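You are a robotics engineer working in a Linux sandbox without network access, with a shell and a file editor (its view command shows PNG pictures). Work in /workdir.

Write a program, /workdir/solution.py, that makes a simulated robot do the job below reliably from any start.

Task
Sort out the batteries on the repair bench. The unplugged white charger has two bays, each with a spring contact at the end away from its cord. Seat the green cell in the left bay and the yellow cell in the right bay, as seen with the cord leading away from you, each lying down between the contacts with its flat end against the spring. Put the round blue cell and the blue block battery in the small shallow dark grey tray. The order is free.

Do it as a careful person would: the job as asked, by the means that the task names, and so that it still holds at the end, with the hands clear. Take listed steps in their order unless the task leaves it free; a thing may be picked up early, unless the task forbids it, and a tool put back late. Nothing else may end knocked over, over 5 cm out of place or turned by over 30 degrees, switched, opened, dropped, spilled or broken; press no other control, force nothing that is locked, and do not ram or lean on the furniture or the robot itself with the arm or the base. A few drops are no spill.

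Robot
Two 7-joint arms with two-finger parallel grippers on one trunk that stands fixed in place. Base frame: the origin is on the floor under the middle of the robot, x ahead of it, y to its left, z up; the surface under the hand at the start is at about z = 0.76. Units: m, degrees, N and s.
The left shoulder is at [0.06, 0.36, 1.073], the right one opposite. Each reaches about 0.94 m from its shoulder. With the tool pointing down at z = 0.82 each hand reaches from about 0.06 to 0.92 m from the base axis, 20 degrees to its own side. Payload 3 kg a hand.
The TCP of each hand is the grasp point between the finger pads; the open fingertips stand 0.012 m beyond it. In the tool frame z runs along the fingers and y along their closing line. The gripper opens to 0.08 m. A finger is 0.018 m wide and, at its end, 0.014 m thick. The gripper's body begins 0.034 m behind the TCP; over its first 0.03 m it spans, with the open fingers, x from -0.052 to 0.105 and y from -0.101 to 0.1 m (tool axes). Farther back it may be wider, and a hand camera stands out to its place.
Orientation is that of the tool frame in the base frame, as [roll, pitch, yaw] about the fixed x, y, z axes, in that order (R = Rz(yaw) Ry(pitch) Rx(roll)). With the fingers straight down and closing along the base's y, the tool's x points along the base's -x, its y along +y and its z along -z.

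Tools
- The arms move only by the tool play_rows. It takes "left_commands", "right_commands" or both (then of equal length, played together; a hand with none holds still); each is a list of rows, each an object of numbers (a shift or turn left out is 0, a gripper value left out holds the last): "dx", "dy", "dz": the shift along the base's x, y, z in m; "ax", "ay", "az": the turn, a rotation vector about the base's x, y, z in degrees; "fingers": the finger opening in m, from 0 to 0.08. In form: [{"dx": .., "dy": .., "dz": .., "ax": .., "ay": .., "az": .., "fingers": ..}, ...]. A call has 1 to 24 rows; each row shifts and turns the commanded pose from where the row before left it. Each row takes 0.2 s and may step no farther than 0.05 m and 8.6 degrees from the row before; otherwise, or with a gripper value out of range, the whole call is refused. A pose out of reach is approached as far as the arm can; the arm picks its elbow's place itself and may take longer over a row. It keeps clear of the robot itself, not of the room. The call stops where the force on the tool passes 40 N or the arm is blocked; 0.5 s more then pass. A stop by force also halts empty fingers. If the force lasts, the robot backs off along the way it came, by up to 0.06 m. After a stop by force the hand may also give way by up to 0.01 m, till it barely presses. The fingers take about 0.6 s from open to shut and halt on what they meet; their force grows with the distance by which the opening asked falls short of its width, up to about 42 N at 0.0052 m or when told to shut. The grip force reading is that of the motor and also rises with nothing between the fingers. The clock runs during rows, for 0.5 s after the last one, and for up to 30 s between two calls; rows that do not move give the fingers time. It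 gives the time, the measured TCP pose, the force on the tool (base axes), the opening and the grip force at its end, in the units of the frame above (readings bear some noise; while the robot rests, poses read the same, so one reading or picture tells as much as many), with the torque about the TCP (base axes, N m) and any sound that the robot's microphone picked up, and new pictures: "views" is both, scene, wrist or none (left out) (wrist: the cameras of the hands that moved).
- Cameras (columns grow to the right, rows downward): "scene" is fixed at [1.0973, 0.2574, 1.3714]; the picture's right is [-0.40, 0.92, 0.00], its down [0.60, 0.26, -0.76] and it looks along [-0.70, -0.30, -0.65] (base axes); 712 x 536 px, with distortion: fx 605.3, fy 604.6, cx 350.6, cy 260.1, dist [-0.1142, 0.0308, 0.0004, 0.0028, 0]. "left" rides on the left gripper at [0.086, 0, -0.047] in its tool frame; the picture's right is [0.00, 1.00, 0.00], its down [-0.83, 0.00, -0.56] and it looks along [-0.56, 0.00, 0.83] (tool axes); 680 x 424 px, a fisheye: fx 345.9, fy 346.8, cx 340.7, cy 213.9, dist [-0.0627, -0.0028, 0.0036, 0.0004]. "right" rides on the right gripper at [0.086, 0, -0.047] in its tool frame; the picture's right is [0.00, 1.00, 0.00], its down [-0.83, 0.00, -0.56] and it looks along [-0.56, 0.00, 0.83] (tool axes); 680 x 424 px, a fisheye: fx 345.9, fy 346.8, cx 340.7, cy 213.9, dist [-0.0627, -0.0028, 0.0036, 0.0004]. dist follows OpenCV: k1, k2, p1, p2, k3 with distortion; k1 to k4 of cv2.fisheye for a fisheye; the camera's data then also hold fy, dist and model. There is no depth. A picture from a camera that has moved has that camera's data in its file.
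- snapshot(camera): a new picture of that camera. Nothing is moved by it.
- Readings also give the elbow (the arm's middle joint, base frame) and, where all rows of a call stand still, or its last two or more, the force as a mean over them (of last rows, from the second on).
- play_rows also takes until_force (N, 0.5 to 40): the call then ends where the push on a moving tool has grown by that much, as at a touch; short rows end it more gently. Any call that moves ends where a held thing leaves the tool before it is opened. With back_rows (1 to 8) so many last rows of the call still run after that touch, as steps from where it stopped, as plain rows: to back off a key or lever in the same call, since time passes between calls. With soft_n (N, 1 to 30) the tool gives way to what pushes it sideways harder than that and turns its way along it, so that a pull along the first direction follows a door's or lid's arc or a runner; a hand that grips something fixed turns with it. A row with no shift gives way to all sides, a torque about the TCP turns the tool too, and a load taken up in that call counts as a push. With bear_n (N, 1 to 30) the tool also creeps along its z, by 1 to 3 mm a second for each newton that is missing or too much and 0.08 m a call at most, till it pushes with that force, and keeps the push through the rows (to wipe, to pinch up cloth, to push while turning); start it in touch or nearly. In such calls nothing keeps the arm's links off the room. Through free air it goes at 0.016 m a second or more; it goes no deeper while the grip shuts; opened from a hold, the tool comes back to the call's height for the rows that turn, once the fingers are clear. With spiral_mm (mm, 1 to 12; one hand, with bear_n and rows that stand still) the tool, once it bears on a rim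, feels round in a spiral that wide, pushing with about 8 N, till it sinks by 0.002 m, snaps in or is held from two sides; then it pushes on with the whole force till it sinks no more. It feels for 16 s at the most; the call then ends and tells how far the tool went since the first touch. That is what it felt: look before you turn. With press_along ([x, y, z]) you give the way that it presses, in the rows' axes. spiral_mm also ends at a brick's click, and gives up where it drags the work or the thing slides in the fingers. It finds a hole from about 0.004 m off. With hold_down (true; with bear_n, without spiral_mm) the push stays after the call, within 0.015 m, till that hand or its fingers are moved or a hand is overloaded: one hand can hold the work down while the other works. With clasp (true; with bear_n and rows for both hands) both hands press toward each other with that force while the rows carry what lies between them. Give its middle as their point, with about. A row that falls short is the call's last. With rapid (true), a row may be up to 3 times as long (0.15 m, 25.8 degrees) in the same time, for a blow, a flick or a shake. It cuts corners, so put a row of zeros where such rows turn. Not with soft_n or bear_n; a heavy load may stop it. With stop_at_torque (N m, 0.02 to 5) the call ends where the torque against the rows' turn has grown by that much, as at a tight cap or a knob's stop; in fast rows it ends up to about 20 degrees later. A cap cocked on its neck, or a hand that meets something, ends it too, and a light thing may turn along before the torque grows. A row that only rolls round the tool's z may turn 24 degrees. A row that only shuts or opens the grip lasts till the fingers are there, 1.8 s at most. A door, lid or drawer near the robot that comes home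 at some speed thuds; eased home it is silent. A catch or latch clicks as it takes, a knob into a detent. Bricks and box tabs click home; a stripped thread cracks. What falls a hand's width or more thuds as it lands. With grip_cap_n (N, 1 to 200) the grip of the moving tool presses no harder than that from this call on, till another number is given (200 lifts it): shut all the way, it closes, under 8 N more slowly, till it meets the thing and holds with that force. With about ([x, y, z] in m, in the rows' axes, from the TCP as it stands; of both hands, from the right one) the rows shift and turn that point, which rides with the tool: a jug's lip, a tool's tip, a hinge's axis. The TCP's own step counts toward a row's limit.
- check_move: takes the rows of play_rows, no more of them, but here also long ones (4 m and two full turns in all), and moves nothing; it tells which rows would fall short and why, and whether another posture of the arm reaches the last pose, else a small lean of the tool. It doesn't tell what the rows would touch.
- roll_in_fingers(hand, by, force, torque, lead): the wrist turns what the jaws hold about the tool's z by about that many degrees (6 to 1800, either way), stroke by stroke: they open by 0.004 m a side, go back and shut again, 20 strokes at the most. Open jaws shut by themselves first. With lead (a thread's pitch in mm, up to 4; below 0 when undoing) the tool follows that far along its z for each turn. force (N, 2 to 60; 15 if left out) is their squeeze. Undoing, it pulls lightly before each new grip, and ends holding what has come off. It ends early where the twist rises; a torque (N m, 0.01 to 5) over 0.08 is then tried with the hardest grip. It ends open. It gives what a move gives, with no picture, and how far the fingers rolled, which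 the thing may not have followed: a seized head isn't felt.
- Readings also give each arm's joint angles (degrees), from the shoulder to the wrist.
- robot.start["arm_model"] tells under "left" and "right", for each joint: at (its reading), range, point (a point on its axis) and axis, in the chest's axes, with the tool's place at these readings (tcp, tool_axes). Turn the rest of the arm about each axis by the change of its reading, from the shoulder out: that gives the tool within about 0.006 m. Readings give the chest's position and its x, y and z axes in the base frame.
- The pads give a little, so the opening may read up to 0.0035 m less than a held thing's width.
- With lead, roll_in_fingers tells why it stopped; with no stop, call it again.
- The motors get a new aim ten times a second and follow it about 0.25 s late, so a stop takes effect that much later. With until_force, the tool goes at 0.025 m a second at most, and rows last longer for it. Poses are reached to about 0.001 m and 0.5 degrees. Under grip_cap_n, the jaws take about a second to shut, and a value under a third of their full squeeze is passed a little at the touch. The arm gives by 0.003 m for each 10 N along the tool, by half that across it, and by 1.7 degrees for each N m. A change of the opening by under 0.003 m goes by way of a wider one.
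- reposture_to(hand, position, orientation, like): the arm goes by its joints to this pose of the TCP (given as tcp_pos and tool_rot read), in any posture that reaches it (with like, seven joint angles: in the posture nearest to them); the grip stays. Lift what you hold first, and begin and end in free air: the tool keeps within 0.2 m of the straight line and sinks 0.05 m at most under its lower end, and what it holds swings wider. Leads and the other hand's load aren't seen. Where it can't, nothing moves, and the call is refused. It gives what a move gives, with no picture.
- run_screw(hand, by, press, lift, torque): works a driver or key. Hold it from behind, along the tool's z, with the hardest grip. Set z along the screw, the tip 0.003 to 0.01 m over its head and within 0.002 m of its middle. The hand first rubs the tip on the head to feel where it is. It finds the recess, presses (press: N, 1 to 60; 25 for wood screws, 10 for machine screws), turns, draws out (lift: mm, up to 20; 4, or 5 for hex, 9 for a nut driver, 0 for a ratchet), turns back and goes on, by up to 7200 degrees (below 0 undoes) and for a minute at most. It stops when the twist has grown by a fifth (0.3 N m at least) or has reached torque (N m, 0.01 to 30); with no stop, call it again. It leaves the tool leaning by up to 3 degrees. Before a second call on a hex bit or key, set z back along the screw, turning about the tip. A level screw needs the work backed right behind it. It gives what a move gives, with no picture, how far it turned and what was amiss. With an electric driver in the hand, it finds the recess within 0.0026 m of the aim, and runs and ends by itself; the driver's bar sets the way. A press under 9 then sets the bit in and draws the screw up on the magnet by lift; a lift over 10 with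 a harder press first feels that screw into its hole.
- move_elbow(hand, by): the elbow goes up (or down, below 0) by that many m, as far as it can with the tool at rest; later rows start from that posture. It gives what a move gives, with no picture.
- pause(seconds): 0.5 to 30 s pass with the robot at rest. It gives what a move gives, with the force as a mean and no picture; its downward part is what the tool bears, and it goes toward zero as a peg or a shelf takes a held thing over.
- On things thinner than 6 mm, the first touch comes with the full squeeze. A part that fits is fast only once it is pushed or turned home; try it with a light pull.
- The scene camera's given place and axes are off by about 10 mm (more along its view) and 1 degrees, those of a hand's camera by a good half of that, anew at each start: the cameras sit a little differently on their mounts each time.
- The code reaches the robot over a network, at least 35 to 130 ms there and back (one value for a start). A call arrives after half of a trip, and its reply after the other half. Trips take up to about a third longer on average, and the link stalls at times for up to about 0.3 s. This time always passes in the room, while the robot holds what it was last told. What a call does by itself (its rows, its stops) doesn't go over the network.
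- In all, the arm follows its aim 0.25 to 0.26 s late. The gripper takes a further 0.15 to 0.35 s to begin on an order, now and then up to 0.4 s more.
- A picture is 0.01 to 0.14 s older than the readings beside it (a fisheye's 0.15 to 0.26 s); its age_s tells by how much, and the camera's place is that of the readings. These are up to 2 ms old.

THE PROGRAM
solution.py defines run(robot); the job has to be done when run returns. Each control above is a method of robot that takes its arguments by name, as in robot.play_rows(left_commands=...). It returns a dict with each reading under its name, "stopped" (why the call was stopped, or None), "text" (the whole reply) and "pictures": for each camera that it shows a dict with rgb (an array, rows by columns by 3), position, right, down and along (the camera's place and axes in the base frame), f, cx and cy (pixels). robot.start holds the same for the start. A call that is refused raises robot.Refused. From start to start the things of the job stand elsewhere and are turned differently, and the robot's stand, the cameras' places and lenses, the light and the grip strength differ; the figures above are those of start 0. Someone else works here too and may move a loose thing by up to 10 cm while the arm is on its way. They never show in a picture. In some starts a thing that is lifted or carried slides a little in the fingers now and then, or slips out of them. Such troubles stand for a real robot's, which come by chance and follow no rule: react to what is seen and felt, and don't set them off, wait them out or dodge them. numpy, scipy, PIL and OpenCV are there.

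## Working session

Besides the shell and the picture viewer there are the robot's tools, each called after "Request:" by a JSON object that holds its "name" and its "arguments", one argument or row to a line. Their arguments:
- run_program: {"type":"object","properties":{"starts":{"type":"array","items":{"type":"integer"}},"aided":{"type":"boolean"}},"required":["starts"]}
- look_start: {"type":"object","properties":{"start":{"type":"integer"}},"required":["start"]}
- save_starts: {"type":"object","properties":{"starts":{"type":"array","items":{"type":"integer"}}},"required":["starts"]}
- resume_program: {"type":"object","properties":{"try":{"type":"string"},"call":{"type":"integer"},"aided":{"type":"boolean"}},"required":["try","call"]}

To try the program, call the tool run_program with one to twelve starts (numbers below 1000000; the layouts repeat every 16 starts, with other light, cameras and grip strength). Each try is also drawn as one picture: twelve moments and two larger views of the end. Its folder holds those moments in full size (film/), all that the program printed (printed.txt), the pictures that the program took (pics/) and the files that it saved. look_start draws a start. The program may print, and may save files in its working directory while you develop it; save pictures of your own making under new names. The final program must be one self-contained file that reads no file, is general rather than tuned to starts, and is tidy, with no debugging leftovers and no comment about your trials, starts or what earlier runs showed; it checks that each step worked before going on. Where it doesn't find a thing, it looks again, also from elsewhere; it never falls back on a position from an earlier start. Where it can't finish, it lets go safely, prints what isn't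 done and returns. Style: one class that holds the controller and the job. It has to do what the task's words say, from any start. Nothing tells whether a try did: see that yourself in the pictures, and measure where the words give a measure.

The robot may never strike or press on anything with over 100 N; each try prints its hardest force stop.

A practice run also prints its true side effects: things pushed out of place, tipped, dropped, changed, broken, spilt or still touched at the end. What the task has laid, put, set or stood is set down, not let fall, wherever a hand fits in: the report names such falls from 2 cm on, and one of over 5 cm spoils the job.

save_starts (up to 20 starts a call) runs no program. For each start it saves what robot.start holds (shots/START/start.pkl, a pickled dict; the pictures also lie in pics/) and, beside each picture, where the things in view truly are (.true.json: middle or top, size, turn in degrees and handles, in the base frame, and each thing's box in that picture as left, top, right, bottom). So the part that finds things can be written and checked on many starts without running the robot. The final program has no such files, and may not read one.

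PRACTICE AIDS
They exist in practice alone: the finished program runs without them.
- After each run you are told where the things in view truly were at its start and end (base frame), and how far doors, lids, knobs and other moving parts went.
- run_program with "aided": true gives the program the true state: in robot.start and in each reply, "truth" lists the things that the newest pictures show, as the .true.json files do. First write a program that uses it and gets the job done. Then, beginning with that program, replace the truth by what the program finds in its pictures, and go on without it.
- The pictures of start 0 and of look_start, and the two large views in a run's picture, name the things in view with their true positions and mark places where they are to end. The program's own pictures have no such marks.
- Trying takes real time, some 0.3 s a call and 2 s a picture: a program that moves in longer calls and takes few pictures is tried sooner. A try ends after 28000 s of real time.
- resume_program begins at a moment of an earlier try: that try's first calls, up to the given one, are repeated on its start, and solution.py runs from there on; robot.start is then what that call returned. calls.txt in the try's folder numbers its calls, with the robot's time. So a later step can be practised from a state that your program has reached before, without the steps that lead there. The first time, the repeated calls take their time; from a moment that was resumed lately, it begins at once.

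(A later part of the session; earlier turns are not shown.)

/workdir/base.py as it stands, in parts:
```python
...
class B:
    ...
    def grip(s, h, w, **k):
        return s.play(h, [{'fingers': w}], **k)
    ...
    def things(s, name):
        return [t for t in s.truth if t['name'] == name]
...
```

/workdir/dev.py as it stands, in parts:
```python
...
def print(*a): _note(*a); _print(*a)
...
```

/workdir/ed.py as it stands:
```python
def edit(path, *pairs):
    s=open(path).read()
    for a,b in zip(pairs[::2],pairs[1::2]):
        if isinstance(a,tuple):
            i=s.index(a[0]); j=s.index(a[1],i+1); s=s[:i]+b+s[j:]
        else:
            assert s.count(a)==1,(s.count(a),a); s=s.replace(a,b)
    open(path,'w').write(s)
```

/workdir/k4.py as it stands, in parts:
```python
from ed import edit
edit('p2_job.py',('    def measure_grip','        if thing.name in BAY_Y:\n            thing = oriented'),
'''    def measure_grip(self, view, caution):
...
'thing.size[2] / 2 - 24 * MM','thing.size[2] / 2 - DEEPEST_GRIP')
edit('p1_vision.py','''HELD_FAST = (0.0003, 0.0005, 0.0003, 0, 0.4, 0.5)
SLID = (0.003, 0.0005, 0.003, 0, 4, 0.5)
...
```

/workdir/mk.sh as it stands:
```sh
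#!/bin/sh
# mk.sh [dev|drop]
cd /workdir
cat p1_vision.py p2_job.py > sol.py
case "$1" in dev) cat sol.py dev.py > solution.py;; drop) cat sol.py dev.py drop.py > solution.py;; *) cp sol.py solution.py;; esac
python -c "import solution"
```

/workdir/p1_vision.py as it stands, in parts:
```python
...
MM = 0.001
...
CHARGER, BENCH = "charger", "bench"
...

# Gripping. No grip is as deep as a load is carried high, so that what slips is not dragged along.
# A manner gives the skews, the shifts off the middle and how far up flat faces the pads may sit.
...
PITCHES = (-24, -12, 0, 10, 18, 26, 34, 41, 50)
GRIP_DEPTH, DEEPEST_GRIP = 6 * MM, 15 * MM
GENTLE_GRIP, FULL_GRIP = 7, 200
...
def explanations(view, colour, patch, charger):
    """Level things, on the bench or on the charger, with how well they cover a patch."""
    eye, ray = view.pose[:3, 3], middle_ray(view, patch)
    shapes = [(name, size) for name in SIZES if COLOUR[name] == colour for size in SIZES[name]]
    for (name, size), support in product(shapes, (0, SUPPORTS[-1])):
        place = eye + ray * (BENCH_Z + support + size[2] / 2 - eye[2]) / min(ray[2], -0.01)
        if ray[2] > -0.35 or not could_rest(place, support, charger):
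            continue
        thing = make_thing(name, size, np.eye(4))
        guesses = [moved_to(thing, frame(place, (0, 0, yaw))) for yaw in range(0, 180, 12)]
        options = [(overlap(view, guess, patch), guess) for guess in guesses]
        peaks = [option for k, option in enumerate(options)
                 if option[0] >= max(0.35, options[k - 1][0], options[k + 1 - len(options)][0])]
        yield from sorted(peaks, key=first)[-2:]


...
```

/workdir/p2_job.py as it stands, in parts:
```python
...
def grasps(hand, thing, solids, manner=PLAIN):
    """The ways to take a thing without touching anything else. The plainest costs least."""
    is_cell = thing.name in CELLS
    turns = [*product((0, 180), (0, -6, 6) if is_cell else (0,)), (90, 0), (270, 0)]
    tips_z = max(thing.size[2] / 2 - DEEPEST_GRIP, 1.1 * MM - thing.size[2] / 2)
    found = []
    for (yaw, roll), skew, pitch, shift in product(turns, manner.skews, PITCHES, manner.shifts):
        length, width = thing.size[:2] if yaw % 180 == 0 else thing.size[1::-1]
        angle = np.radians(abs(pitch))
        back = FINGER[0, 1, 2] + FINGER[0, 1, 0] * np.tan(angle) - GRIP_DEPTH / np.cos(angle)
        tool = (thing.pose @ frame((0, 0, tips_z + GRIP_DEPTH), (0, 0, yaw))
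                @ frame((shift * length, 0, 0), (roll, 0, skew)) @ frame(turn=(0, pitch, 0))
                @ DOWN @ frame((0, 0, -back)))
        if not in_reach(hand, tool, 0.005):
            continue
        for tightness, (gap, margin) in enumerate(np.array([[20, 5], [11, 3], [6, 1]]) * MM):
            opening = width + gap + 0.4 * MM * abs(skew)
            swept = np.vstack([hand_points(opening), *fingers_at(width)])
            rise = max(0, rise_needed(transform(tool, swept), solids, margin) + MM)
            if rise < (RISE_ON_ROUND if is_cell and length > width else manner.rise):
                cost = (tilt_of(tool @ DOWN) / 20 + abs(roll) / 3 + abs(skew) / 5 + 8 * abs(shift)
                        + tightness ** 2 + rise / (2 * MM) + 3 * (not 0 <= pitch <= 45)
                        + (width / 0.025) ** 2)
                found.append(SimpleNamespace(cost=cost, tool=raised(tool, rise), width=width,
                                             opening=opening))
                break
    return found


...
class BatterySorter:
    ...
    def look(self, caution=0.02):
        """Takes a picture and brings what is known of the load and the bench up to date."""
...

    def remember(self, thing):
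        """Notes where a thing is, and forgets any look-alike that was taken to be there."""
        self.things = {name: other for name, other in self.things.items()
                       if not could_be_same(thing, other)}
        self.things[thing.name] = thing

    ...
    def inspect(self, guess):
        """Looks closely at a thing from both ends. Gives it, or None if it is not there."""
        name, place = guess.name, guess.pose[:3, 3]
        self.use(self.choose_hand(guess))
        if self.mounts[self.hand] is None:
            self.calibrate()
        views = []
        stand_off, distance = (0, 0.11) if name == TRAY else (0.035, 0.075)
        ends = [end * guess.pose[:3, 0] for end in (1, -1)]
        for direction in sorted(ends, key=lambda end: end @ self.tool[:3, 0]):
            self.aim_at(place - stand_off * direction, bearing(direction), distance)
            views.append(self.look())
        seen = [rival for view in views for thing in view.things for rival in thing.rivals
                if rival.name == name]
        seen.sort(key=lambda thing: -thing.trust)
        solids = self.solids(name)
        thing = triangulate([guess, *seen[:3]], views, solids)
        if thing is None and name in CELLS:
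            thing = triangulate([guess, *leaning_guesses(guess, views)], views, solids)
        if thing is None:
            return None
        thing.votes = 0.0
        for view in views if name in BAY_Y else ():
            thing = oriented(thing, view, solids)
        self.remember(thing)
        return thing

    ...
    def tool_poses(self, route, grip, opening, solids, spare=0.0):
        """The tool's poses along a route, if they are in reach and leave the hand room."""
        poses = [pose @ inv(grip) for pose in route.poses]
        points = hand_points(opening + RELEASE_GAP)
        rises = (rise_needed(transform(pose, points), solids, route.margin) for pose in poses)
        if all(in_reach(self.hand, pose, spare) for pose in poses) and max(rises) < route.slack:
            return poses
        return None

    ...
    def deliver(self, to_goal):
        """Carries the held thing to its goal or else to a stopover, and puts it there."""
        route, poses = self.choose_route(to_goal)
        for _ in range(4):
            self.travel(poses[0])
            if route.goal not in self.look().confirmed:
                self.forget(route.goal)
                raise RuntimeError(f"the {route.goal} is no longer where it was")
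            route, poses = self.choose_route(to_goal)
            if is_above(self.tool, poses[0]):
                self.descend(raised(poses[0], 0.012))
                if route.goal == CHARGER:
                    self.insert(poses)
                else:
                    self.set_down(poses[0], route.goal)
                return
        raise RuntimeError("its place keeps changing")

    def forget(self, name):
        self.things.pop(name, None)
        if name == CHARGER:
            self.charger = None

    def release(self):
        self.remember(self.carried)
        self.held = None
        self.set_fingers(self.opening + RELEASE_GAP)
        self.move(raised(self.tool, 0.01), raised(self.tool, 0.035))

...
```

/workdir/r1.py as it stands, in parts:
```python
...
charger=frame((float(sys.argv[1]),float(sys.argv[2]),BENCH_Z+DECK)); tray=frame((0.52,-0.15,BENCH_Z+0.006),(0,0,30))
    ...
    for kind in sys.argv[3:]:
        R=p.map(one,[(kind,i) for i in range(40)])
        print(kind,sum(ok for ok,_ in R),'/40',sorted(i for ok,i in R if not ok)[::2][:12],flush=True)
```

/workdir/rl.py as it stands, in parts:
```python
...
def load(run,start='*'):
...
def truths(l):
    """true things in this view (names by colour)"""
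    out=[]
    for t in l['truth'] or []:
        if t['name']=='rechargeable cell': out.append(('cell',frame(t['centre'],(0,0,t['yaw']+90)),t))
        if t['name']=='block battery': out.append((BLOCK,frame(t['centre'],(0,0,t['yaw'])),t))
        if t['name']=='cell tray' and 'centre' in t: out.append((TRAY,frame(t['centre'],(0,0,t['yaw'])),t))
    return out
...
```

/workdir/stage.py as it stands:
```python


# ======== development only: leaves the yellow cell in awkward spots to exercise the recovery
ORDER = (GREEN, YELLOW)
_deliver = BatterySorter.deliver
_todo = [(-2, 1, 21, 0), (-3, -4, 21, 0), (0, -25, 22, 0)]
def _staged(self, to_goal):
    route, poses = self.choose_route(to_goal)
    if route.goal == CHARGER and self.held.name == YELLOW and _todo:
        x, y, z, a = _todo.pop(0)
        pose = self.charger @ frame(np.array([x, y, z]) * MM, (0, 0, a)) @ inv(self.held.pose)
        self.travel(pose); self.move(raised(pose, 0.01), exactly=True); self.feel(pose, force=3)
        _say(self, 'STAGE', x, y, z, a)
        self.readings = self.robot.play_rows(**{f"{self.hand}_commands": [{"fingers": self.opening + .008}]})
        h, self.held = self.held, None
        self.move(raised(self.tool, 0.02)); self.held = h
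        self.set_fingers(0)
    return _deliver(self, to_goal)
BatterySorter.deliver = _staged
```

```bash
cd /workdir && cat > r3.py <<'E'
"""estimate against truth before and after each insertion, in the true bay's frame"""
from rl import *
for d in sorted(sum((glob.glob(f'runs/{int(r):03d}_start*') for r in sys.argv[1:]),[])):
    run,st=d[5:8],d.split('start')[1]
    L=load(run,st)
    for i,l in enumerate(L):
        if 'insert' in l['where'] and l['truth']:
            out=[]
            for m in (L[i-1],l):
                est=m['tool']@l['held'].pose
                T=[p for n,p,t in truths(m) if n=='cell']; T=min(T,key=lambda p:norm(p[:3,3]-est[:3,3]))
                out.append(np.round((T[:3,3]-est[:3,3])*1000,1)[[0,2]])
                ch=[t for t in m['truth'] if t['name']=='battery charger']
                out.append(round((ch[0]['centre'][0]-0.022-l['charger'][0,3])*1000,1) if ch else None)
            g=l['held'].pose
            print(run,st,i,l['held'].name[0],'SPRING' if g[0,0]<0 else 'cord  ','grip',np.round(g[[0,2],3]*1000,1),round(np.degrees(np.arcsin(g[2,0]))),'| before',*out[:2],'| after',*out[2:],'| z',round((T[2,3]-.786)*1000,1))
E
python r3.py 18 21 26 27 28 29 2>&1 | tail -50
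```

```text
018 83 38 g SPRING grip [-0.3  6. ] 0 | before [0.3 0.4] 0.2 | after [1.  0.6] 0.2 | z 12.0
018 83 46 y cord   grip [-0.5  8.3] 9 | before [-0.3 -0.2] 0.9 | after [-0.1 -0.1] -0.1 | z 10.0
018 84 37 g cord   grip [-2.9 13.3] 24 | before [ 3.5 -3.5] 0.2 | after [ 4.2 -1.5] 3.2 | z 9.0
018 84 45 y SPRING grip [0.4 5.8] 0 | before [ 0.7 -0.8] 0.0 | after [ 0.9 -0.5] 0.0 | z 11.0
018 86 32 g cord   grip [0.9 8.9] 18 | before [1.1 0.4] 0.4 | after [0.5 0. ] 1.4 | z 11.0
018 86 43 y cord   grip [0.1 7.8] 9 | before [ 0.5 -0.3] 0.6 | after [ 0.  -0.7] 0.6 | z 10.0
018 88 40 g cord   grip [-0.  12.2] 34 | before [1.7 0.7] 1.2 | after [1.2 0.9] 1.2 | z 11.0
018 88 48 y cord   grip [ 1.1 11.4] 33 | before [ 2.2 -0.2] 1.5 | after [2. 1.] 1.5 | z 12.0
018 90 41 g cord   grip [-0.6 12.8] 35 | before [1.3 1.7] 0.4 | after [1.1 1.1] 1.4 | z 11.0
018 90 54 y cord   grip [-0.3 10.8] 34 | before [1.4 0.5] 1.3 | after [1.3 0. ] 1.3 | z 11.0
018 91 40 g cord   grip [ 0.2 11.8] 26 | before [1.4 0.4] 0.5 | after [0.2 0.9] 0.5 | z 11.0
018 91 48 y cord   grip [0.  9.3] 18 | before [1.1 0.1] 0.4 | after [ 0.6 -0.3] 1.4 | z 10.0
018 93 38 g SPRING grip [3.4 8.6] 12 | before [ 2. -2.] -0.1 | after [ 2.7 -1.3] 1.9 | z 9.0
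018 93 44 g cord   grip [-0.4  6.7] 10 | before [0.7 0.3] 0.4 | after [0.7 0.1] 1.4 | z 12.0
018 93 55 y cord   grip [0.2 8.9] 10 | before [-0.5 -0.2] -0.1 | after [0.4 0.3] -2.1 | z 10.0
018 94 37 g cord   grip [-0.2 11.1] 26 | before [1.8 0.1] 0.8 | after [1.6 0.4] 1.8 | z 10.0
018 94 45 y cord   grip [ 0.  12.5] 39 | before [ 1.6 -0.5] 1.4 | after [1.4 0.8] 1.4 | z 11.0
021 115 34 g cord   grip [-0.6  5.6] -1 | before [ 0.2 -0.3] 0.8 | after [ 0.7 -0.1] -0.2 | z 12.0
021 115 42 y cord   grip [-0.8  7.2] 10 | before [1.1 0.1] 0.5 | after [0.6 0. ] 1.5 | z 11.0
021 118 30 g cord   grip [-1.3  7.8] 18 | before [-0.2 -0.1] -0.1 | after [-0.2 -0.5] 0.9 | z 11.0
021 118 38 y SPRING grip [1.1 6. ] 0 | before [-0.1 -1.1] -0.4 | after [ 1.  -0.6] -0.4 | z 11.0
021 56 37 g cord   grip [ 0.6 11.3] 34 | before [ 0.2 -0.1] 0.5 | after [ 0.5 -0.9] 0.5 | z 10.0
021 56 45 y cord   grip [-0.1 12.1] 34 | before [0.7 0.1] 0.6 | after [1.4 1. ] 0.6 | z 11.0
021 58 43 g cord   grip [-1.  12.9] 34 | before [0.1 0.1] -0.3 | after [1.  0.2] 0.7 | z 11.0
021 58 56 y cord   grip [-5.2 16. ] 34 | before [1.  0.6] -0.4 | after [ 0.2 -0.2] -0.4 | z 11.0
021 59 37 g cord   grip [ 0.1 10. ] 27 | before [-0.   0.2] -0.4 | after [-0.4  0.2] -0.4 | z 11.0
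021 59 49 y cord   grip [13.9 11.7] 11 | before [-0.1 -0.2] -0.8 | after [-0.1  0.1] -0.8 | z 10.0
021 92 39 g cord   grip [-1.1 13.6] 34 | before [3.1 0.9] 1.3 | after [2.3 2.3] 3.3 | z 12.0
021 92 52 y cord   grip [-2.  11.7] 34 | before [3.7 1.5] 0.8 | after [2.9 2.2] 2.8 | z 12.0
026 145 11 g cord   grip [ 4.1 15.6] 41 | before [ 2.  -1.1] 1.2 | after [ 1.1 -0.7] 1.2 | z 10.0
027 141 16 y cord   grip [1.6 7.5] 8 | before [-0.2 -0.2] 0.8 | after [ 0.5 -1.9] -1.2 | z 9.0
028 132 20 y cord   grip [-0.3  6. ] 0 | before [1.  0.3] 0.8 | after [1.2 0.3] 0.8 | z 12.0
029 132 11 g cord   grip [0.3 9.8] 17 | before [ 1.2 -0.5] 0.7 | after [1.2 0.3] 1.7 | z 10.0
029 132 37 y SPRING grip [-3.3  6.8] 13 | before [0.1 4.4] 0.6 | after [-0.7  4.2] -0.4 | z 17.0
029 132 48 y cord   grip [-1.   7.5] 0 | before [ 1.2 -0.2] 1.4 | after [ 0.8 -0.2] 0.4 | z 11.0
029 133 18 g cord   grip [ 0.2 10.1] 26 | before [1.2 0.3] 1.0 | after [1.5 0.1] 1.0 | z 11.0
```

```bash
cd /workdir && python - <<'E'
from ed import edit
edit('p1_vision.py',
('# Gripping. No grip','GRIP_DEPTH, DEEPEST_GRIP ='),
'''# Manners of gripping, the preferred first: how far the hand may roll, skew and shift off the
# middle, and how far up a thing's flat faces the pads may sit to clear what is beside it.
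SHIFTS = (0, -0.14, 0.14, -0.28, 0.28, -0.45, 0.45)
PLAIN = SimpleNamespace(rolls=(0, -6, 6), skews=(0,), shifts=SHIFTS[:5], rise=6 * MM)
PINCHING = SimpleNamespace(rolls=(0, -3, 3, -6, 6), skews=(0,), shifts=SHIFTS, rise=10.4 * MM)
SKEWED = SimpleNamespace(rolls=(0, -6, 6), skews=(-10, 10, -20, 20), shifts=SHIFTS, rise=8 * MM)
MANNERS = (PLAIN, PINCHING, SKEWED)
RISE_ON_ROUND = 4.6 * MM
PITCHES = (-24, -12, 0, 10, 18, 26, 34, 41, 50)

# No grip is as deep as a load is carried high, so that what slips is not dragged along.
''')
edit('p2_job.py',
'''    turns = [*product((0, 180), (0, -6, 6) if is_cell else (0,)), (90, 0), (270, 0)]
''','''    turns = product(range(0, 360, 90), manner.rolls if is_cell else (0,), manner.skews)
''',
'for (yaw, roll), skew, pitch, shift in product(turns, manner.skews, PITCHES, manner.shifts):',
'for (yaw, roll, skew), pitch, shift in product(turns, PITCHES, manner.shifts):',
'''            continue
        for tightness, (gap''','''            continue
        highest = manner.rise - width / 2 * np.radians(abs(roll))
        for tightness, (gap''',
'if is_cell and length > width else manner.rise):','if is_cell and length > width else highest):',
'''        """The tool's poses along a route, if they are in reach and leave the hand room."""
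''','''        """The tool's poses along a route, if they are in reach and leave the hand room.

        A cell goes into its bay only if it is held with its button towards the camera.
        """
        if route.goal == CHARGER and grip[0, 0] < 0.5:
            return None
''',
'''            views.append(self.look())
''','''            views.append(self.look())
        if norm(place[:2] - self.charger[:2, 3]) < 0.045:
            self.require(CHARGER, views)
''',
'''            if route.goal not in self.look().confirmed:
                self.forget(route.goal)
                raise RuntimeError(f"the {route.goal} is no longer where it was")
''','''            self.require(route.goal, [self.look()])
''',
('    def forget(self, name):','    def release(self):'),'',
'''    def remember(self, thing):''','''    def require(self, name, views):
        """Forgets a thing, and gives up the step, unless one of the pictures bears it out."""
        if not any(name in view.confirmed for view in views):
            self.things.pop(name, None)
            if name == CHARGER:
                self.charger = None
            raise RuntimeError(f"the {name} is no longer where it was")

    def remember(self, thing):''')
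E
cat p1_vision.py p2_job.py > sol.py; grep -n "forget" sol.py; export OMP_NUM_THREADS=1; sed -i 's/range(40)/range(20)/; s#/40#/20#' r1.py; for y in 0.05 0 -0.05; do python r1.py 0.808 $y side groove+ 2>&1 | cut -c1-150; done;  python r1.py 0.758 0 side groove+ trayin screen+ 2>&1 | cut -c1-150
```

```text
1138:        """Notes where a thing is, and forgets any look-alike that was taken to be there."""
side 8 /20 [(-16, 0), (-2, 0), (-1, 0), (0, 0), (1, 2), (3, 16)]
groove+ 20 /20 []
side 11 /20 [(-16, 0), (-2, 2), (1, 0), (2, 0), (22, 0)]
groove+ 0 /20 [(-3, -1), (-2, -1), (-2, 5), (-1, -1), (-1, 4), (0, -4), (1, -1), (1, 3), (2, -1), (3, 1)]
side 13 /20 [(-16, 0), (-1, 0), (1, 2), (22, 0)]
groove+ 18 /20 [(1, 5)]
side 19 /20 [(22, 0)]
groove+ 20 /20 []
trayin 20 /20 []
screen+ 20 /20 []
```

```bash
cd /workdir && sed -i 's/^_todo = .*/_todo = [(-2, 1, 21, 0), (-15, -67, 10, 0), (0, -25, 22, 0)]/' stage.py && ./mk.sh dev && cat stage.py >> solution.py
```

```text
(no output)
```

Request:
{"name": "run_program", "arguments": {
  "starts": [133,128],
  "aided": true
}}

```text
start 133: the program ran to its end; ended at 598 s after 402 calls; force stops 0; side effects: none; picture: runs/030_start133/film.png
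truly, at the start (base frame, m): rechargeable cell middle [0.743, 0.175, 0.767], turned 107.0 degrees; left charger bay top [0.808, 0.075, 0.786], turned -90.0 degrees; rechargeable cell middle [0.76, -0.08, 0.767], turned -90.0 degrees; right charger bay top [0.808, 0.025, 0.786], turned -90.0 degrees; rechargeable cell middle [0.692, -0.063, 0.767], turned -174.0 degrees; cell tray top [0.574, 0.216, 0.764], turned -172.0 degrees; block battery middle [0.731, 0.281, 0.784], turned 40.0 degrees; cell tray middle [0.574, 0.216, 0.766], turned -172.0 degrees; tool drawer middle [0.63, 0.385, 0.623], slid to 0.0 (shut 0.0, open 0.32); right spring contact middle [0.783, 0.025, 0.793], slid to -0.0 (shut 0.0, open 0.005); pliers middle [0.824, 0.625, 0.768], turned -62.0 degrees; left spring contact middle [0.783, 0.075, 0.793], slid to -0.0 (shut 0.0, open 0.005); open pedal shell middle [0.94, 0.445, 0.778], turned -114.0 degrees; battery charger middle [0.83, 0.05, 0.779], turned -90.0 degrees
truly, at the end (base frame, m): rechargeable cell middle [0.81, 0.073, 0.793], turned -90.0 degrees; left charger bay top [0.809, 0.074, 0.786], turned -90.0 degrees; rechargeable cell middle [0.81, 0.024, 0.793], turned -90.0 degrees; right charger bay top [0.81, 0.024, 0.786], turned -90.0 degrees; rechargeable cell middle [0.692, -0.063, 0.767], turned -174.0 degrees; cell tray top [0.574, 0.216, 0.764], turned -172.0 degrees; block battery middle [0.731, 0.281, 0.784], turned 40.0 degrees
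truly, parts that move: tool drawer slides from 0 (shut) to 320 (open) mm: 0 at the start, 0 to 0 on the way, 0 at the end; right spring contact slides from 0 (shut) to 5 (open) mm: -0 at the start, -0 to 2.1 on the way, 2 at the end; left spring contact slides from 0 (shut) to 5 (open) mm: -0 at the start, -0 to 2.2 on the way, 1.9 at the end; lead drawer slides from 0 (shut) to 320 (open) mm: 0 at the start, 0 to 0 on the way, 0 at the end; soldering station switch turns from -12 (shut) to 12 (open) degrees: -12 at the start, -12 to -12 on the way, -12 at the end; disc player lid turns from 0 (shut) to 95 (open) degrees: -0 at the start, -0 to -0 on the way, -0 at the end; disc player play key slides from 0 (shut) to 2 (open) mm: -0 at the start, -0 to -0 on the way, -0 at the end
The yellow cell: it slipped out of the fingers.
The yellow cell: it slipped out of the fingers.
The yellow cell: it slipped out of the fingers.
All four batteries are in place.
views 64 calls 402 real 488 {'play_rows': 362, 'snapshot': 67, 'check_move': 15}

start 128: the program ran to its end; ended at 506 s after 357 calls; force stops 0; side effects: none; picture: runs/030_start128/film.png
truly, at the start (base frame, m): rechargeable cell middle [0.717, 0.187, 0.767], turned -129.0 degrees; left charger bay top [0.758, -0.025, 0.786], turned -90.0 degrees; rechargeable cell middle [0.71, -0.18, 0.767], turned -90.0 degrees; right charger bay top [0.758, -0.075, 0.786], turned -90.0 degrees; rechargeable cell middle [0.632, -0.185, 0.767], turned 111.0 degrees; cell tray top [0.477, 0.128, 0.764], turned -35.0 degrees; block battery middle [0.654, 0.119, 0.784], turned -179.0 degrees; right spring contact middle [0.733, -0.075, 0.793], slid to -0.0 (shut 0.0, open 0.005); left spring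 contact middle [0.733, -0.025, 0.793], slid to -0.0 (shut 0.0, open 0.005); battery charger middle [0.78, -0.05, 0.779], turned -90.0 degrees; lead drawer middle [0.58, -0.385, 0.623], slid to 0.0 (shut 0.0, open 0.32); pliers middle [0.774, 0.525, 0.768], turned -62.0 degrees
truly, at the end (base frame, m): rechargeable cell middle [0.759, -0.024, 0.793], turned 89.0 degrees; left charger bay top [0.758, -0.024, 0.786], turned -91.0 degrees; rechargeable cell middle [0.758, -0.073, 0.793], turned -91.0 degrees; right charger bay top [0.758, -0.074, 0.786], turned -91.0 degrees; rechargeable cell middle [0.632, -0.185, 0.767], turned 111.0 degrees; cell tray top [0.477, 0.128, 0.764], turned -35.0 degrees; block battery middle [0.654, 0.119, 0.784], turned -179.0 degrees
truly, parts that move: right spring contact slides from 0 (shut) to 5 (open) mm: -0 at the start, -0 to 2.4 on the way, 2 at the end; left spring contact slides from 0 (shut) to 5 (open) mm: -0 at the start, -0 to 2.5 on the way, 1.9 at the end; lead drawer slides from 0 (shut) to 320 (open) mm: 0 at the start, 0 to 0 on the way, 0 at the end; heat knob turns from 0 (shut) to 270 (open) degrees: 0 at the start, 0 to 0 on the way, 0 at the end; tool drawer slides from 0 (shut) to 320 (open) mm: 0 at the start, 0 to 0 on the way, 0 at the end; disc player play key slides from 0 (shut) to 2 (open) mm: -0 at the start, -0 to -0 on the way, -0 at the end; disc player lid turns from 0 (shut) to 95 (open) degrees: -0 at the start, -0 to -0 on the way, -0 at the end; soldering station switch turns from -12 (shut) to 12 (open) degrees: -12 at the start, -12 to -12 on the way, -12 at the end
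The yellow cell: it slipped out of the fingers.
The yellow cell: it slipped out of the fingers.
The yellow cell: it slipped out of the fingers.
All four batteries are in place.
views 58 calls 357 real 425 {'play_rows': 314, 'snapshot': 57, 'check_move': 13}
```

```bash
cd /workdir && for s in 133 128; do grep -v "route bench\|mount\|  held\|grip 200" runs/030_start$s/log.txt | sed -n '/STAGE/,$p' | cut -c1-110 | sed 's/ q .*//' | head -44; echo =====; done
```

```text
  [236s v29 c159 r] STAGE -2 1 21 0
The yellow cell: it slipped out of the fingers.
  [263s v31 c173 l] inspect yellow cell (804.8,51.3,793.0 yaw -0.4 el 0.0) 0.91 votes 0.4
  [263s v31 c174 l] grasp cost 15.43 open 0.059 grip (5.4,-0.5,16.8 yaw 88.8 el 2.7)
  [278s v32 c184 l]   grip 7 47.4 7.3
  [291s v34 c196 l] release (540.1,-0.9,766.2 yaw 0.1 el 0.1) F [0.0, 0.7, 1.3] (-267.2,-51.4,-19.8 yaw 0.2 el
  [306s v36 c206 l] inspect yellow cell (539.9,-0.5,767.0 yaw -4.1 el 0.0) 0.88 votes 2.0
  [306s v36 c207 l] grasp cost 2.01 open 0.034 grip (-0.1,0.0,11.0 yaw -0.0 el 34.0)
  [324s v37 c216 l]   grip 7 13.9 5.5
  [335s v38 c226 l] STAGE -15 -67 10 0
The yellow cell: it slipped out of the fingers.
  [363s v40 c242 r] inspect yellow cell (792.3,-16.4,767.0 yaw -0.3 el 0.0) 0.93 votes 2.0
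  [363s v40 c243 r] grasp cost 13.24 open 0.059 grip (-2.6,0.1,13.1 yaw -88.8 el 2.7)
  [381s v41 c252 r]   grip 7 49.2 5.4
  [394s v43 c264 r] release (540.1,-0.1,768.2 yaw -0.8 el 0.1) F [0.0, 0.5, 0.3] (-264.6,-50.7,-17.8 yaw -0.3 
  [415s v45 c275 l] inspect yellow cell (539.1,0.2,767.0 yaw -0.5 el 0.0) 0.89 votes 2.0
  [415s v45 c276 l] grasp cost 2.01 open 0.034 grip (-0.1,-0.0,11.0 yaw -0.0 el 34.0)
  [431s v46 c284 l]   grip 7 13.4 9.1
  [441s v47 c293 l] STAGE 0 -25 22 0
The yellow cell: it slipped out of the fingers.
  [457s v49 c306 l] inspect yellow cell (813.2,22.9,797.2 yaw 179.9 el 0.0) 0.82 votes 1.0
  [457s v49 c307 l] grasp cost 1.21 open 0.034 grip (-0.0,0.0,8.8 yaw -180.0 el -18.0)
  [474s v50 c317 l]   grip 7 13.6 6.5
  [501s v53 c335 l] release (539.9,0.1,769.7 yaw -0.6 el 0.2) F [-0.3, 0.2, -0.7] (-267.9,-51.3,-16.3 yaw -0.4
  [515s v55 c345 l] inspect yellow cell (539.7,-0.0,767.0 yaw -0.5 el 0.0) 0.86 votes 2.0
  [515s v55 c346 l] grasp cost 2.01 open 0.034 grip (-0.1,0.0,11.0 yaw -0.0 el 34.0)
  [534s v56 c355 l]   grip 7 13.4 8.7
  [555s v59 c377 l] release (807.8,25.0,796.0 yaw -0.0 el -2.2) F [-1.5, 0.2, -1.4] (-0.8,-23.9,10.0 yaw -0.5 
  [566s v59 c384 l]   feel 12 True left [-0.3 -0.6  8.1] [-0.1, -0.5, 0.7]
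  [566s v59 c384 l] pressed tip z 800.0 F [-0.1, -0.5, 0.7]
  [577s v61 c392 l] inspect green cell (808.0,73.2,793.0 yaw 0.4 el 0.0) 0.98 votes 0.0
  [589s v63 c399 l] inspect yellow cell (812.4,24.7,797.2 yaw -0.1 el 0.0) 0.84 votes 0.0
All four batteries are in place.
=====
  [221s v27 c150 r] STAGE -2 1 21 0
The yellow cell: it slipped out of the fingers.
  [238s v29 c163 r] inspect yellow cell (756.1,-47.1,793.0 yaw -0.3 el 0.0) 0.93 votes 0.9
  [238s v29 c164 r] grasp cost 8.75 open 0.068 grip (0.0,0.0,16.2 yaw -90.0 el 0.0)
  [254s v30 c172 r]   grip 7 47.5 5.8
  [267s v32 c184 r] release (540.7,-0.7,767.1 yaw -0.8 el 0.2) F [-0.1, -0.8, -0.4] (-218.4,45.5,-18.9 yaw -0.
  [282s v34 c194 r] inspect yellow cell (540.9,-0.5,767.0 yaw -0.3 el 0.0) 0.87 votes 2.0
  [282s v34 c195 r] grasp cost 1.21 open 0.034 grip (-0.0,0.0,8.8 yaw -0.0 el 18.0)
  [301s v35 c205 r]   grip 7 13.7 5.8
  [311s v36 c215 r] STAGE -15 -67 10 0
The yellow cell: it slipped out of the fingers.
  [328s v38 c228 r] inspect yellow cell (743.7,-115.2,767.0 yaw -1.0 el 0.0) 0.82 votes 2.0
  [328s v38 c229 r] grasp cost 7.89 open 0.059 grip (-3.9,0.0,8.1 yaw -90.0 el 0.0)
  [344s v39 c238 r]   grip 7 49.2 7.8
  [356s v41 c250 r] release (540.4,-0.3,766.9 yaw -0.3 el 0.2) F [-0.5, 1.3, 0.3] (-218.6,46.0,-19.1 yaw 0.1 e
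  [372s v43 c260 r] inspect yellow cell (540.1,-0.5,767.0 yaw 0.1 el 0.0) 0.89 votes 2.0
  [372s v43 c261 r] grasp cost 1.21 open 0.034 grip (-0.0,0.0,8.8 yaw -0.0 el 18.0)
  [392s v44 c271 r]   grip 7 13.6 8.7
  [402s v45 c280 r] STAGE 0 -25 22 0
The yellow cell: it slipped out of the fingers.
  [418s v47 c293 r] inspect yellow cell (759.4,-72.6,802.3 yaw 0.2 el 0.9) 0.82 votes 2.0
  [418s v47 c294 r] grasp cost 1.25 open 0.034 grip (-0.0,0.0,8.8 yaw -0.0 el 18.0)
  [436s v48 c305 r]   grip 7 13.7 9.7
  [454s v51 c325 r] release (758.1,-73.1,797.1 yaw -0.2 el -3.0) F [0.3, -0.3, 3.2] (0.5,-24.3,11.1 yaw 0.2 el
  [466s v51 c333 r]   feel 12 True left [0.8 0.2 8.3] [-0.4, -0.5, 0.8]
  [466s v51 c333 r] pressed tip z 800.2 F [-0.4, -0.5, 0.8]
  [477s v53 c341 r] inspect yellow cell (758.0,-71.6,793.0 yaw -0.9 el 0.0) 0.84 votes 0.0
  [488s v55 c348 r] inspect green cell (758.4,-23.8,793.0 yaw -0.3 el 0.0) 0.98 votes 0.0
  [499s v57 c355 r] inspect yellow cell (758.1,-71.9,793.0 yaw -1.9 el 0.0) 0.92 votes 0.0
All four batteries are in place.
=====
```

```bash
cd /workdir && ./mk.sh && cp solution.py final_v3.py && md5sum solution.py && awk 'length>100' solution.py | wc -l && (python -m pyflakes solution.py 2>&1 | head); grep -n -i "truth\|pickle\|open(\|start [0-9]" solution.py; diff final_v2.py final_v3.py | grep '^>' | wc -l; sed -n '/^# Manners of gripping/,/^SLIPPED/p;/^def grasps/,/^    return found/p' solution.py
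```

```text
fc612648b89bbf2c1ea2f6e94e51e407  solution.py
0
python3.13: No module named pyflakes
89
# Manners of gripping, the preferred first: how far the hand may roll, skew and shift off the
# middle, and how far up a thing's flat faces the pads may sit to clear what is beside it.
SHIFTS = (0, -0.14, 0.14, -0.28, 0.28, -0.45, 0.45)
PLAIN = SimpleNamespace(rolls=(0, -6, 6), skews=(0,), shifts=SHIFTS[:5], rise=6 * MM)
PINCHING = SimpleNamespace(rolls=(0, -3, 3, -6, 6), skews=(0,), shifts=SHIFTS, rise=10.4 * MM)
SKEWED = SimpleNamespace(rolls=(0, -6, 6), skews=(-10, 10, -20, 20), shifts=SHIFTS, rise=8 * MM)
MANNERS = (PLAIN, PINCHING, SKEWED)
RISE_ON_ROUND = 4.6 * MM
PITCHES = (-24, -12, 0, 10, 18, 26, 34, 41, 50)

# No grip is as deep as a load is carried high, so that what slips is not dragged along.
GRIP_DEPTH, DEEPEST_GRIP = 6 * MM, 15 * MM
GENTLE_GRIP, FULL_GRIP = 7, 200
RELEASE_GAP = 10 * MM
SLIPPED = "left the tool"
def grasps(hand, thing, solids, manner=PLAIN):
    """The ways to take a thing without touching anything else. The plainest costs least."""
    is_cell = thing.name in CELLS
    turns = product(range(0, 360, 90), manner.rolls if is_cell else (0,), manner.skews)
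    tips_z = max(thing.size[2] / 2 - DEEPEST_GRIP, 1.1 * MM - thing.size[2] / 2)
    found = []
    for (yaw, roll, skew), pitch, shift in product(turns, PITCHES, manner.shifts):
        length, width = thing.size[:2] if yaw % 180 == 0 else thing.size[1::-1]
        angle = np.radians(abs(pitch))
        back = FINGER[0, 1, 2] + FINGER[0, 1, 0] * np.tan(angle) - GRIP_DEPTH / np.cos(angle)
        tool = (thing.pose @ frame((0, 0, tips_z + GRIP_DEPTH), (0, 0, yaw))
                @ frame((shift * length, 0, 0), (roll, 0, skew)) @ frame(turn=(0, pitch, 0))
                @ DOWN @ frame((0, 0, -back)))
        if not in_reach(hand, tool, 0.005):
            continue
        highest = manner.rise - width / 2 * np.radians(abs(roll))
        for tightness, (gap, margin) in enumerate(np.array([[20, 5], [11, 3], [6, 1]]) * MM):
            opening = width + gap + 0.4 * MM * abs(skew)
            swept = np.vstack([hand_points(opening), *fingers_at(width)])
            rise = max(0, rise_needed(transform(tool, swept), solids, margin) + MM)
            if rise < (RISE_ON_ROUND if is_cell and length > width else highest):
                cost = (tilt_of(tool @ DOWN) / 20 + abs(roll) / 3 + abs(skew) / 5 + 8 * abs(shift)
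                        + tightness ** 2 + rise / (2 * MM) + 3 * (not 0 <= pitch <= 45)
                        + (width / 0.025) ** 2)
                found.append(SimpleNamespace(cost=cost, tool=raised(tool, rise), width=width,
                                             opening=opening))
                break
    return found
```

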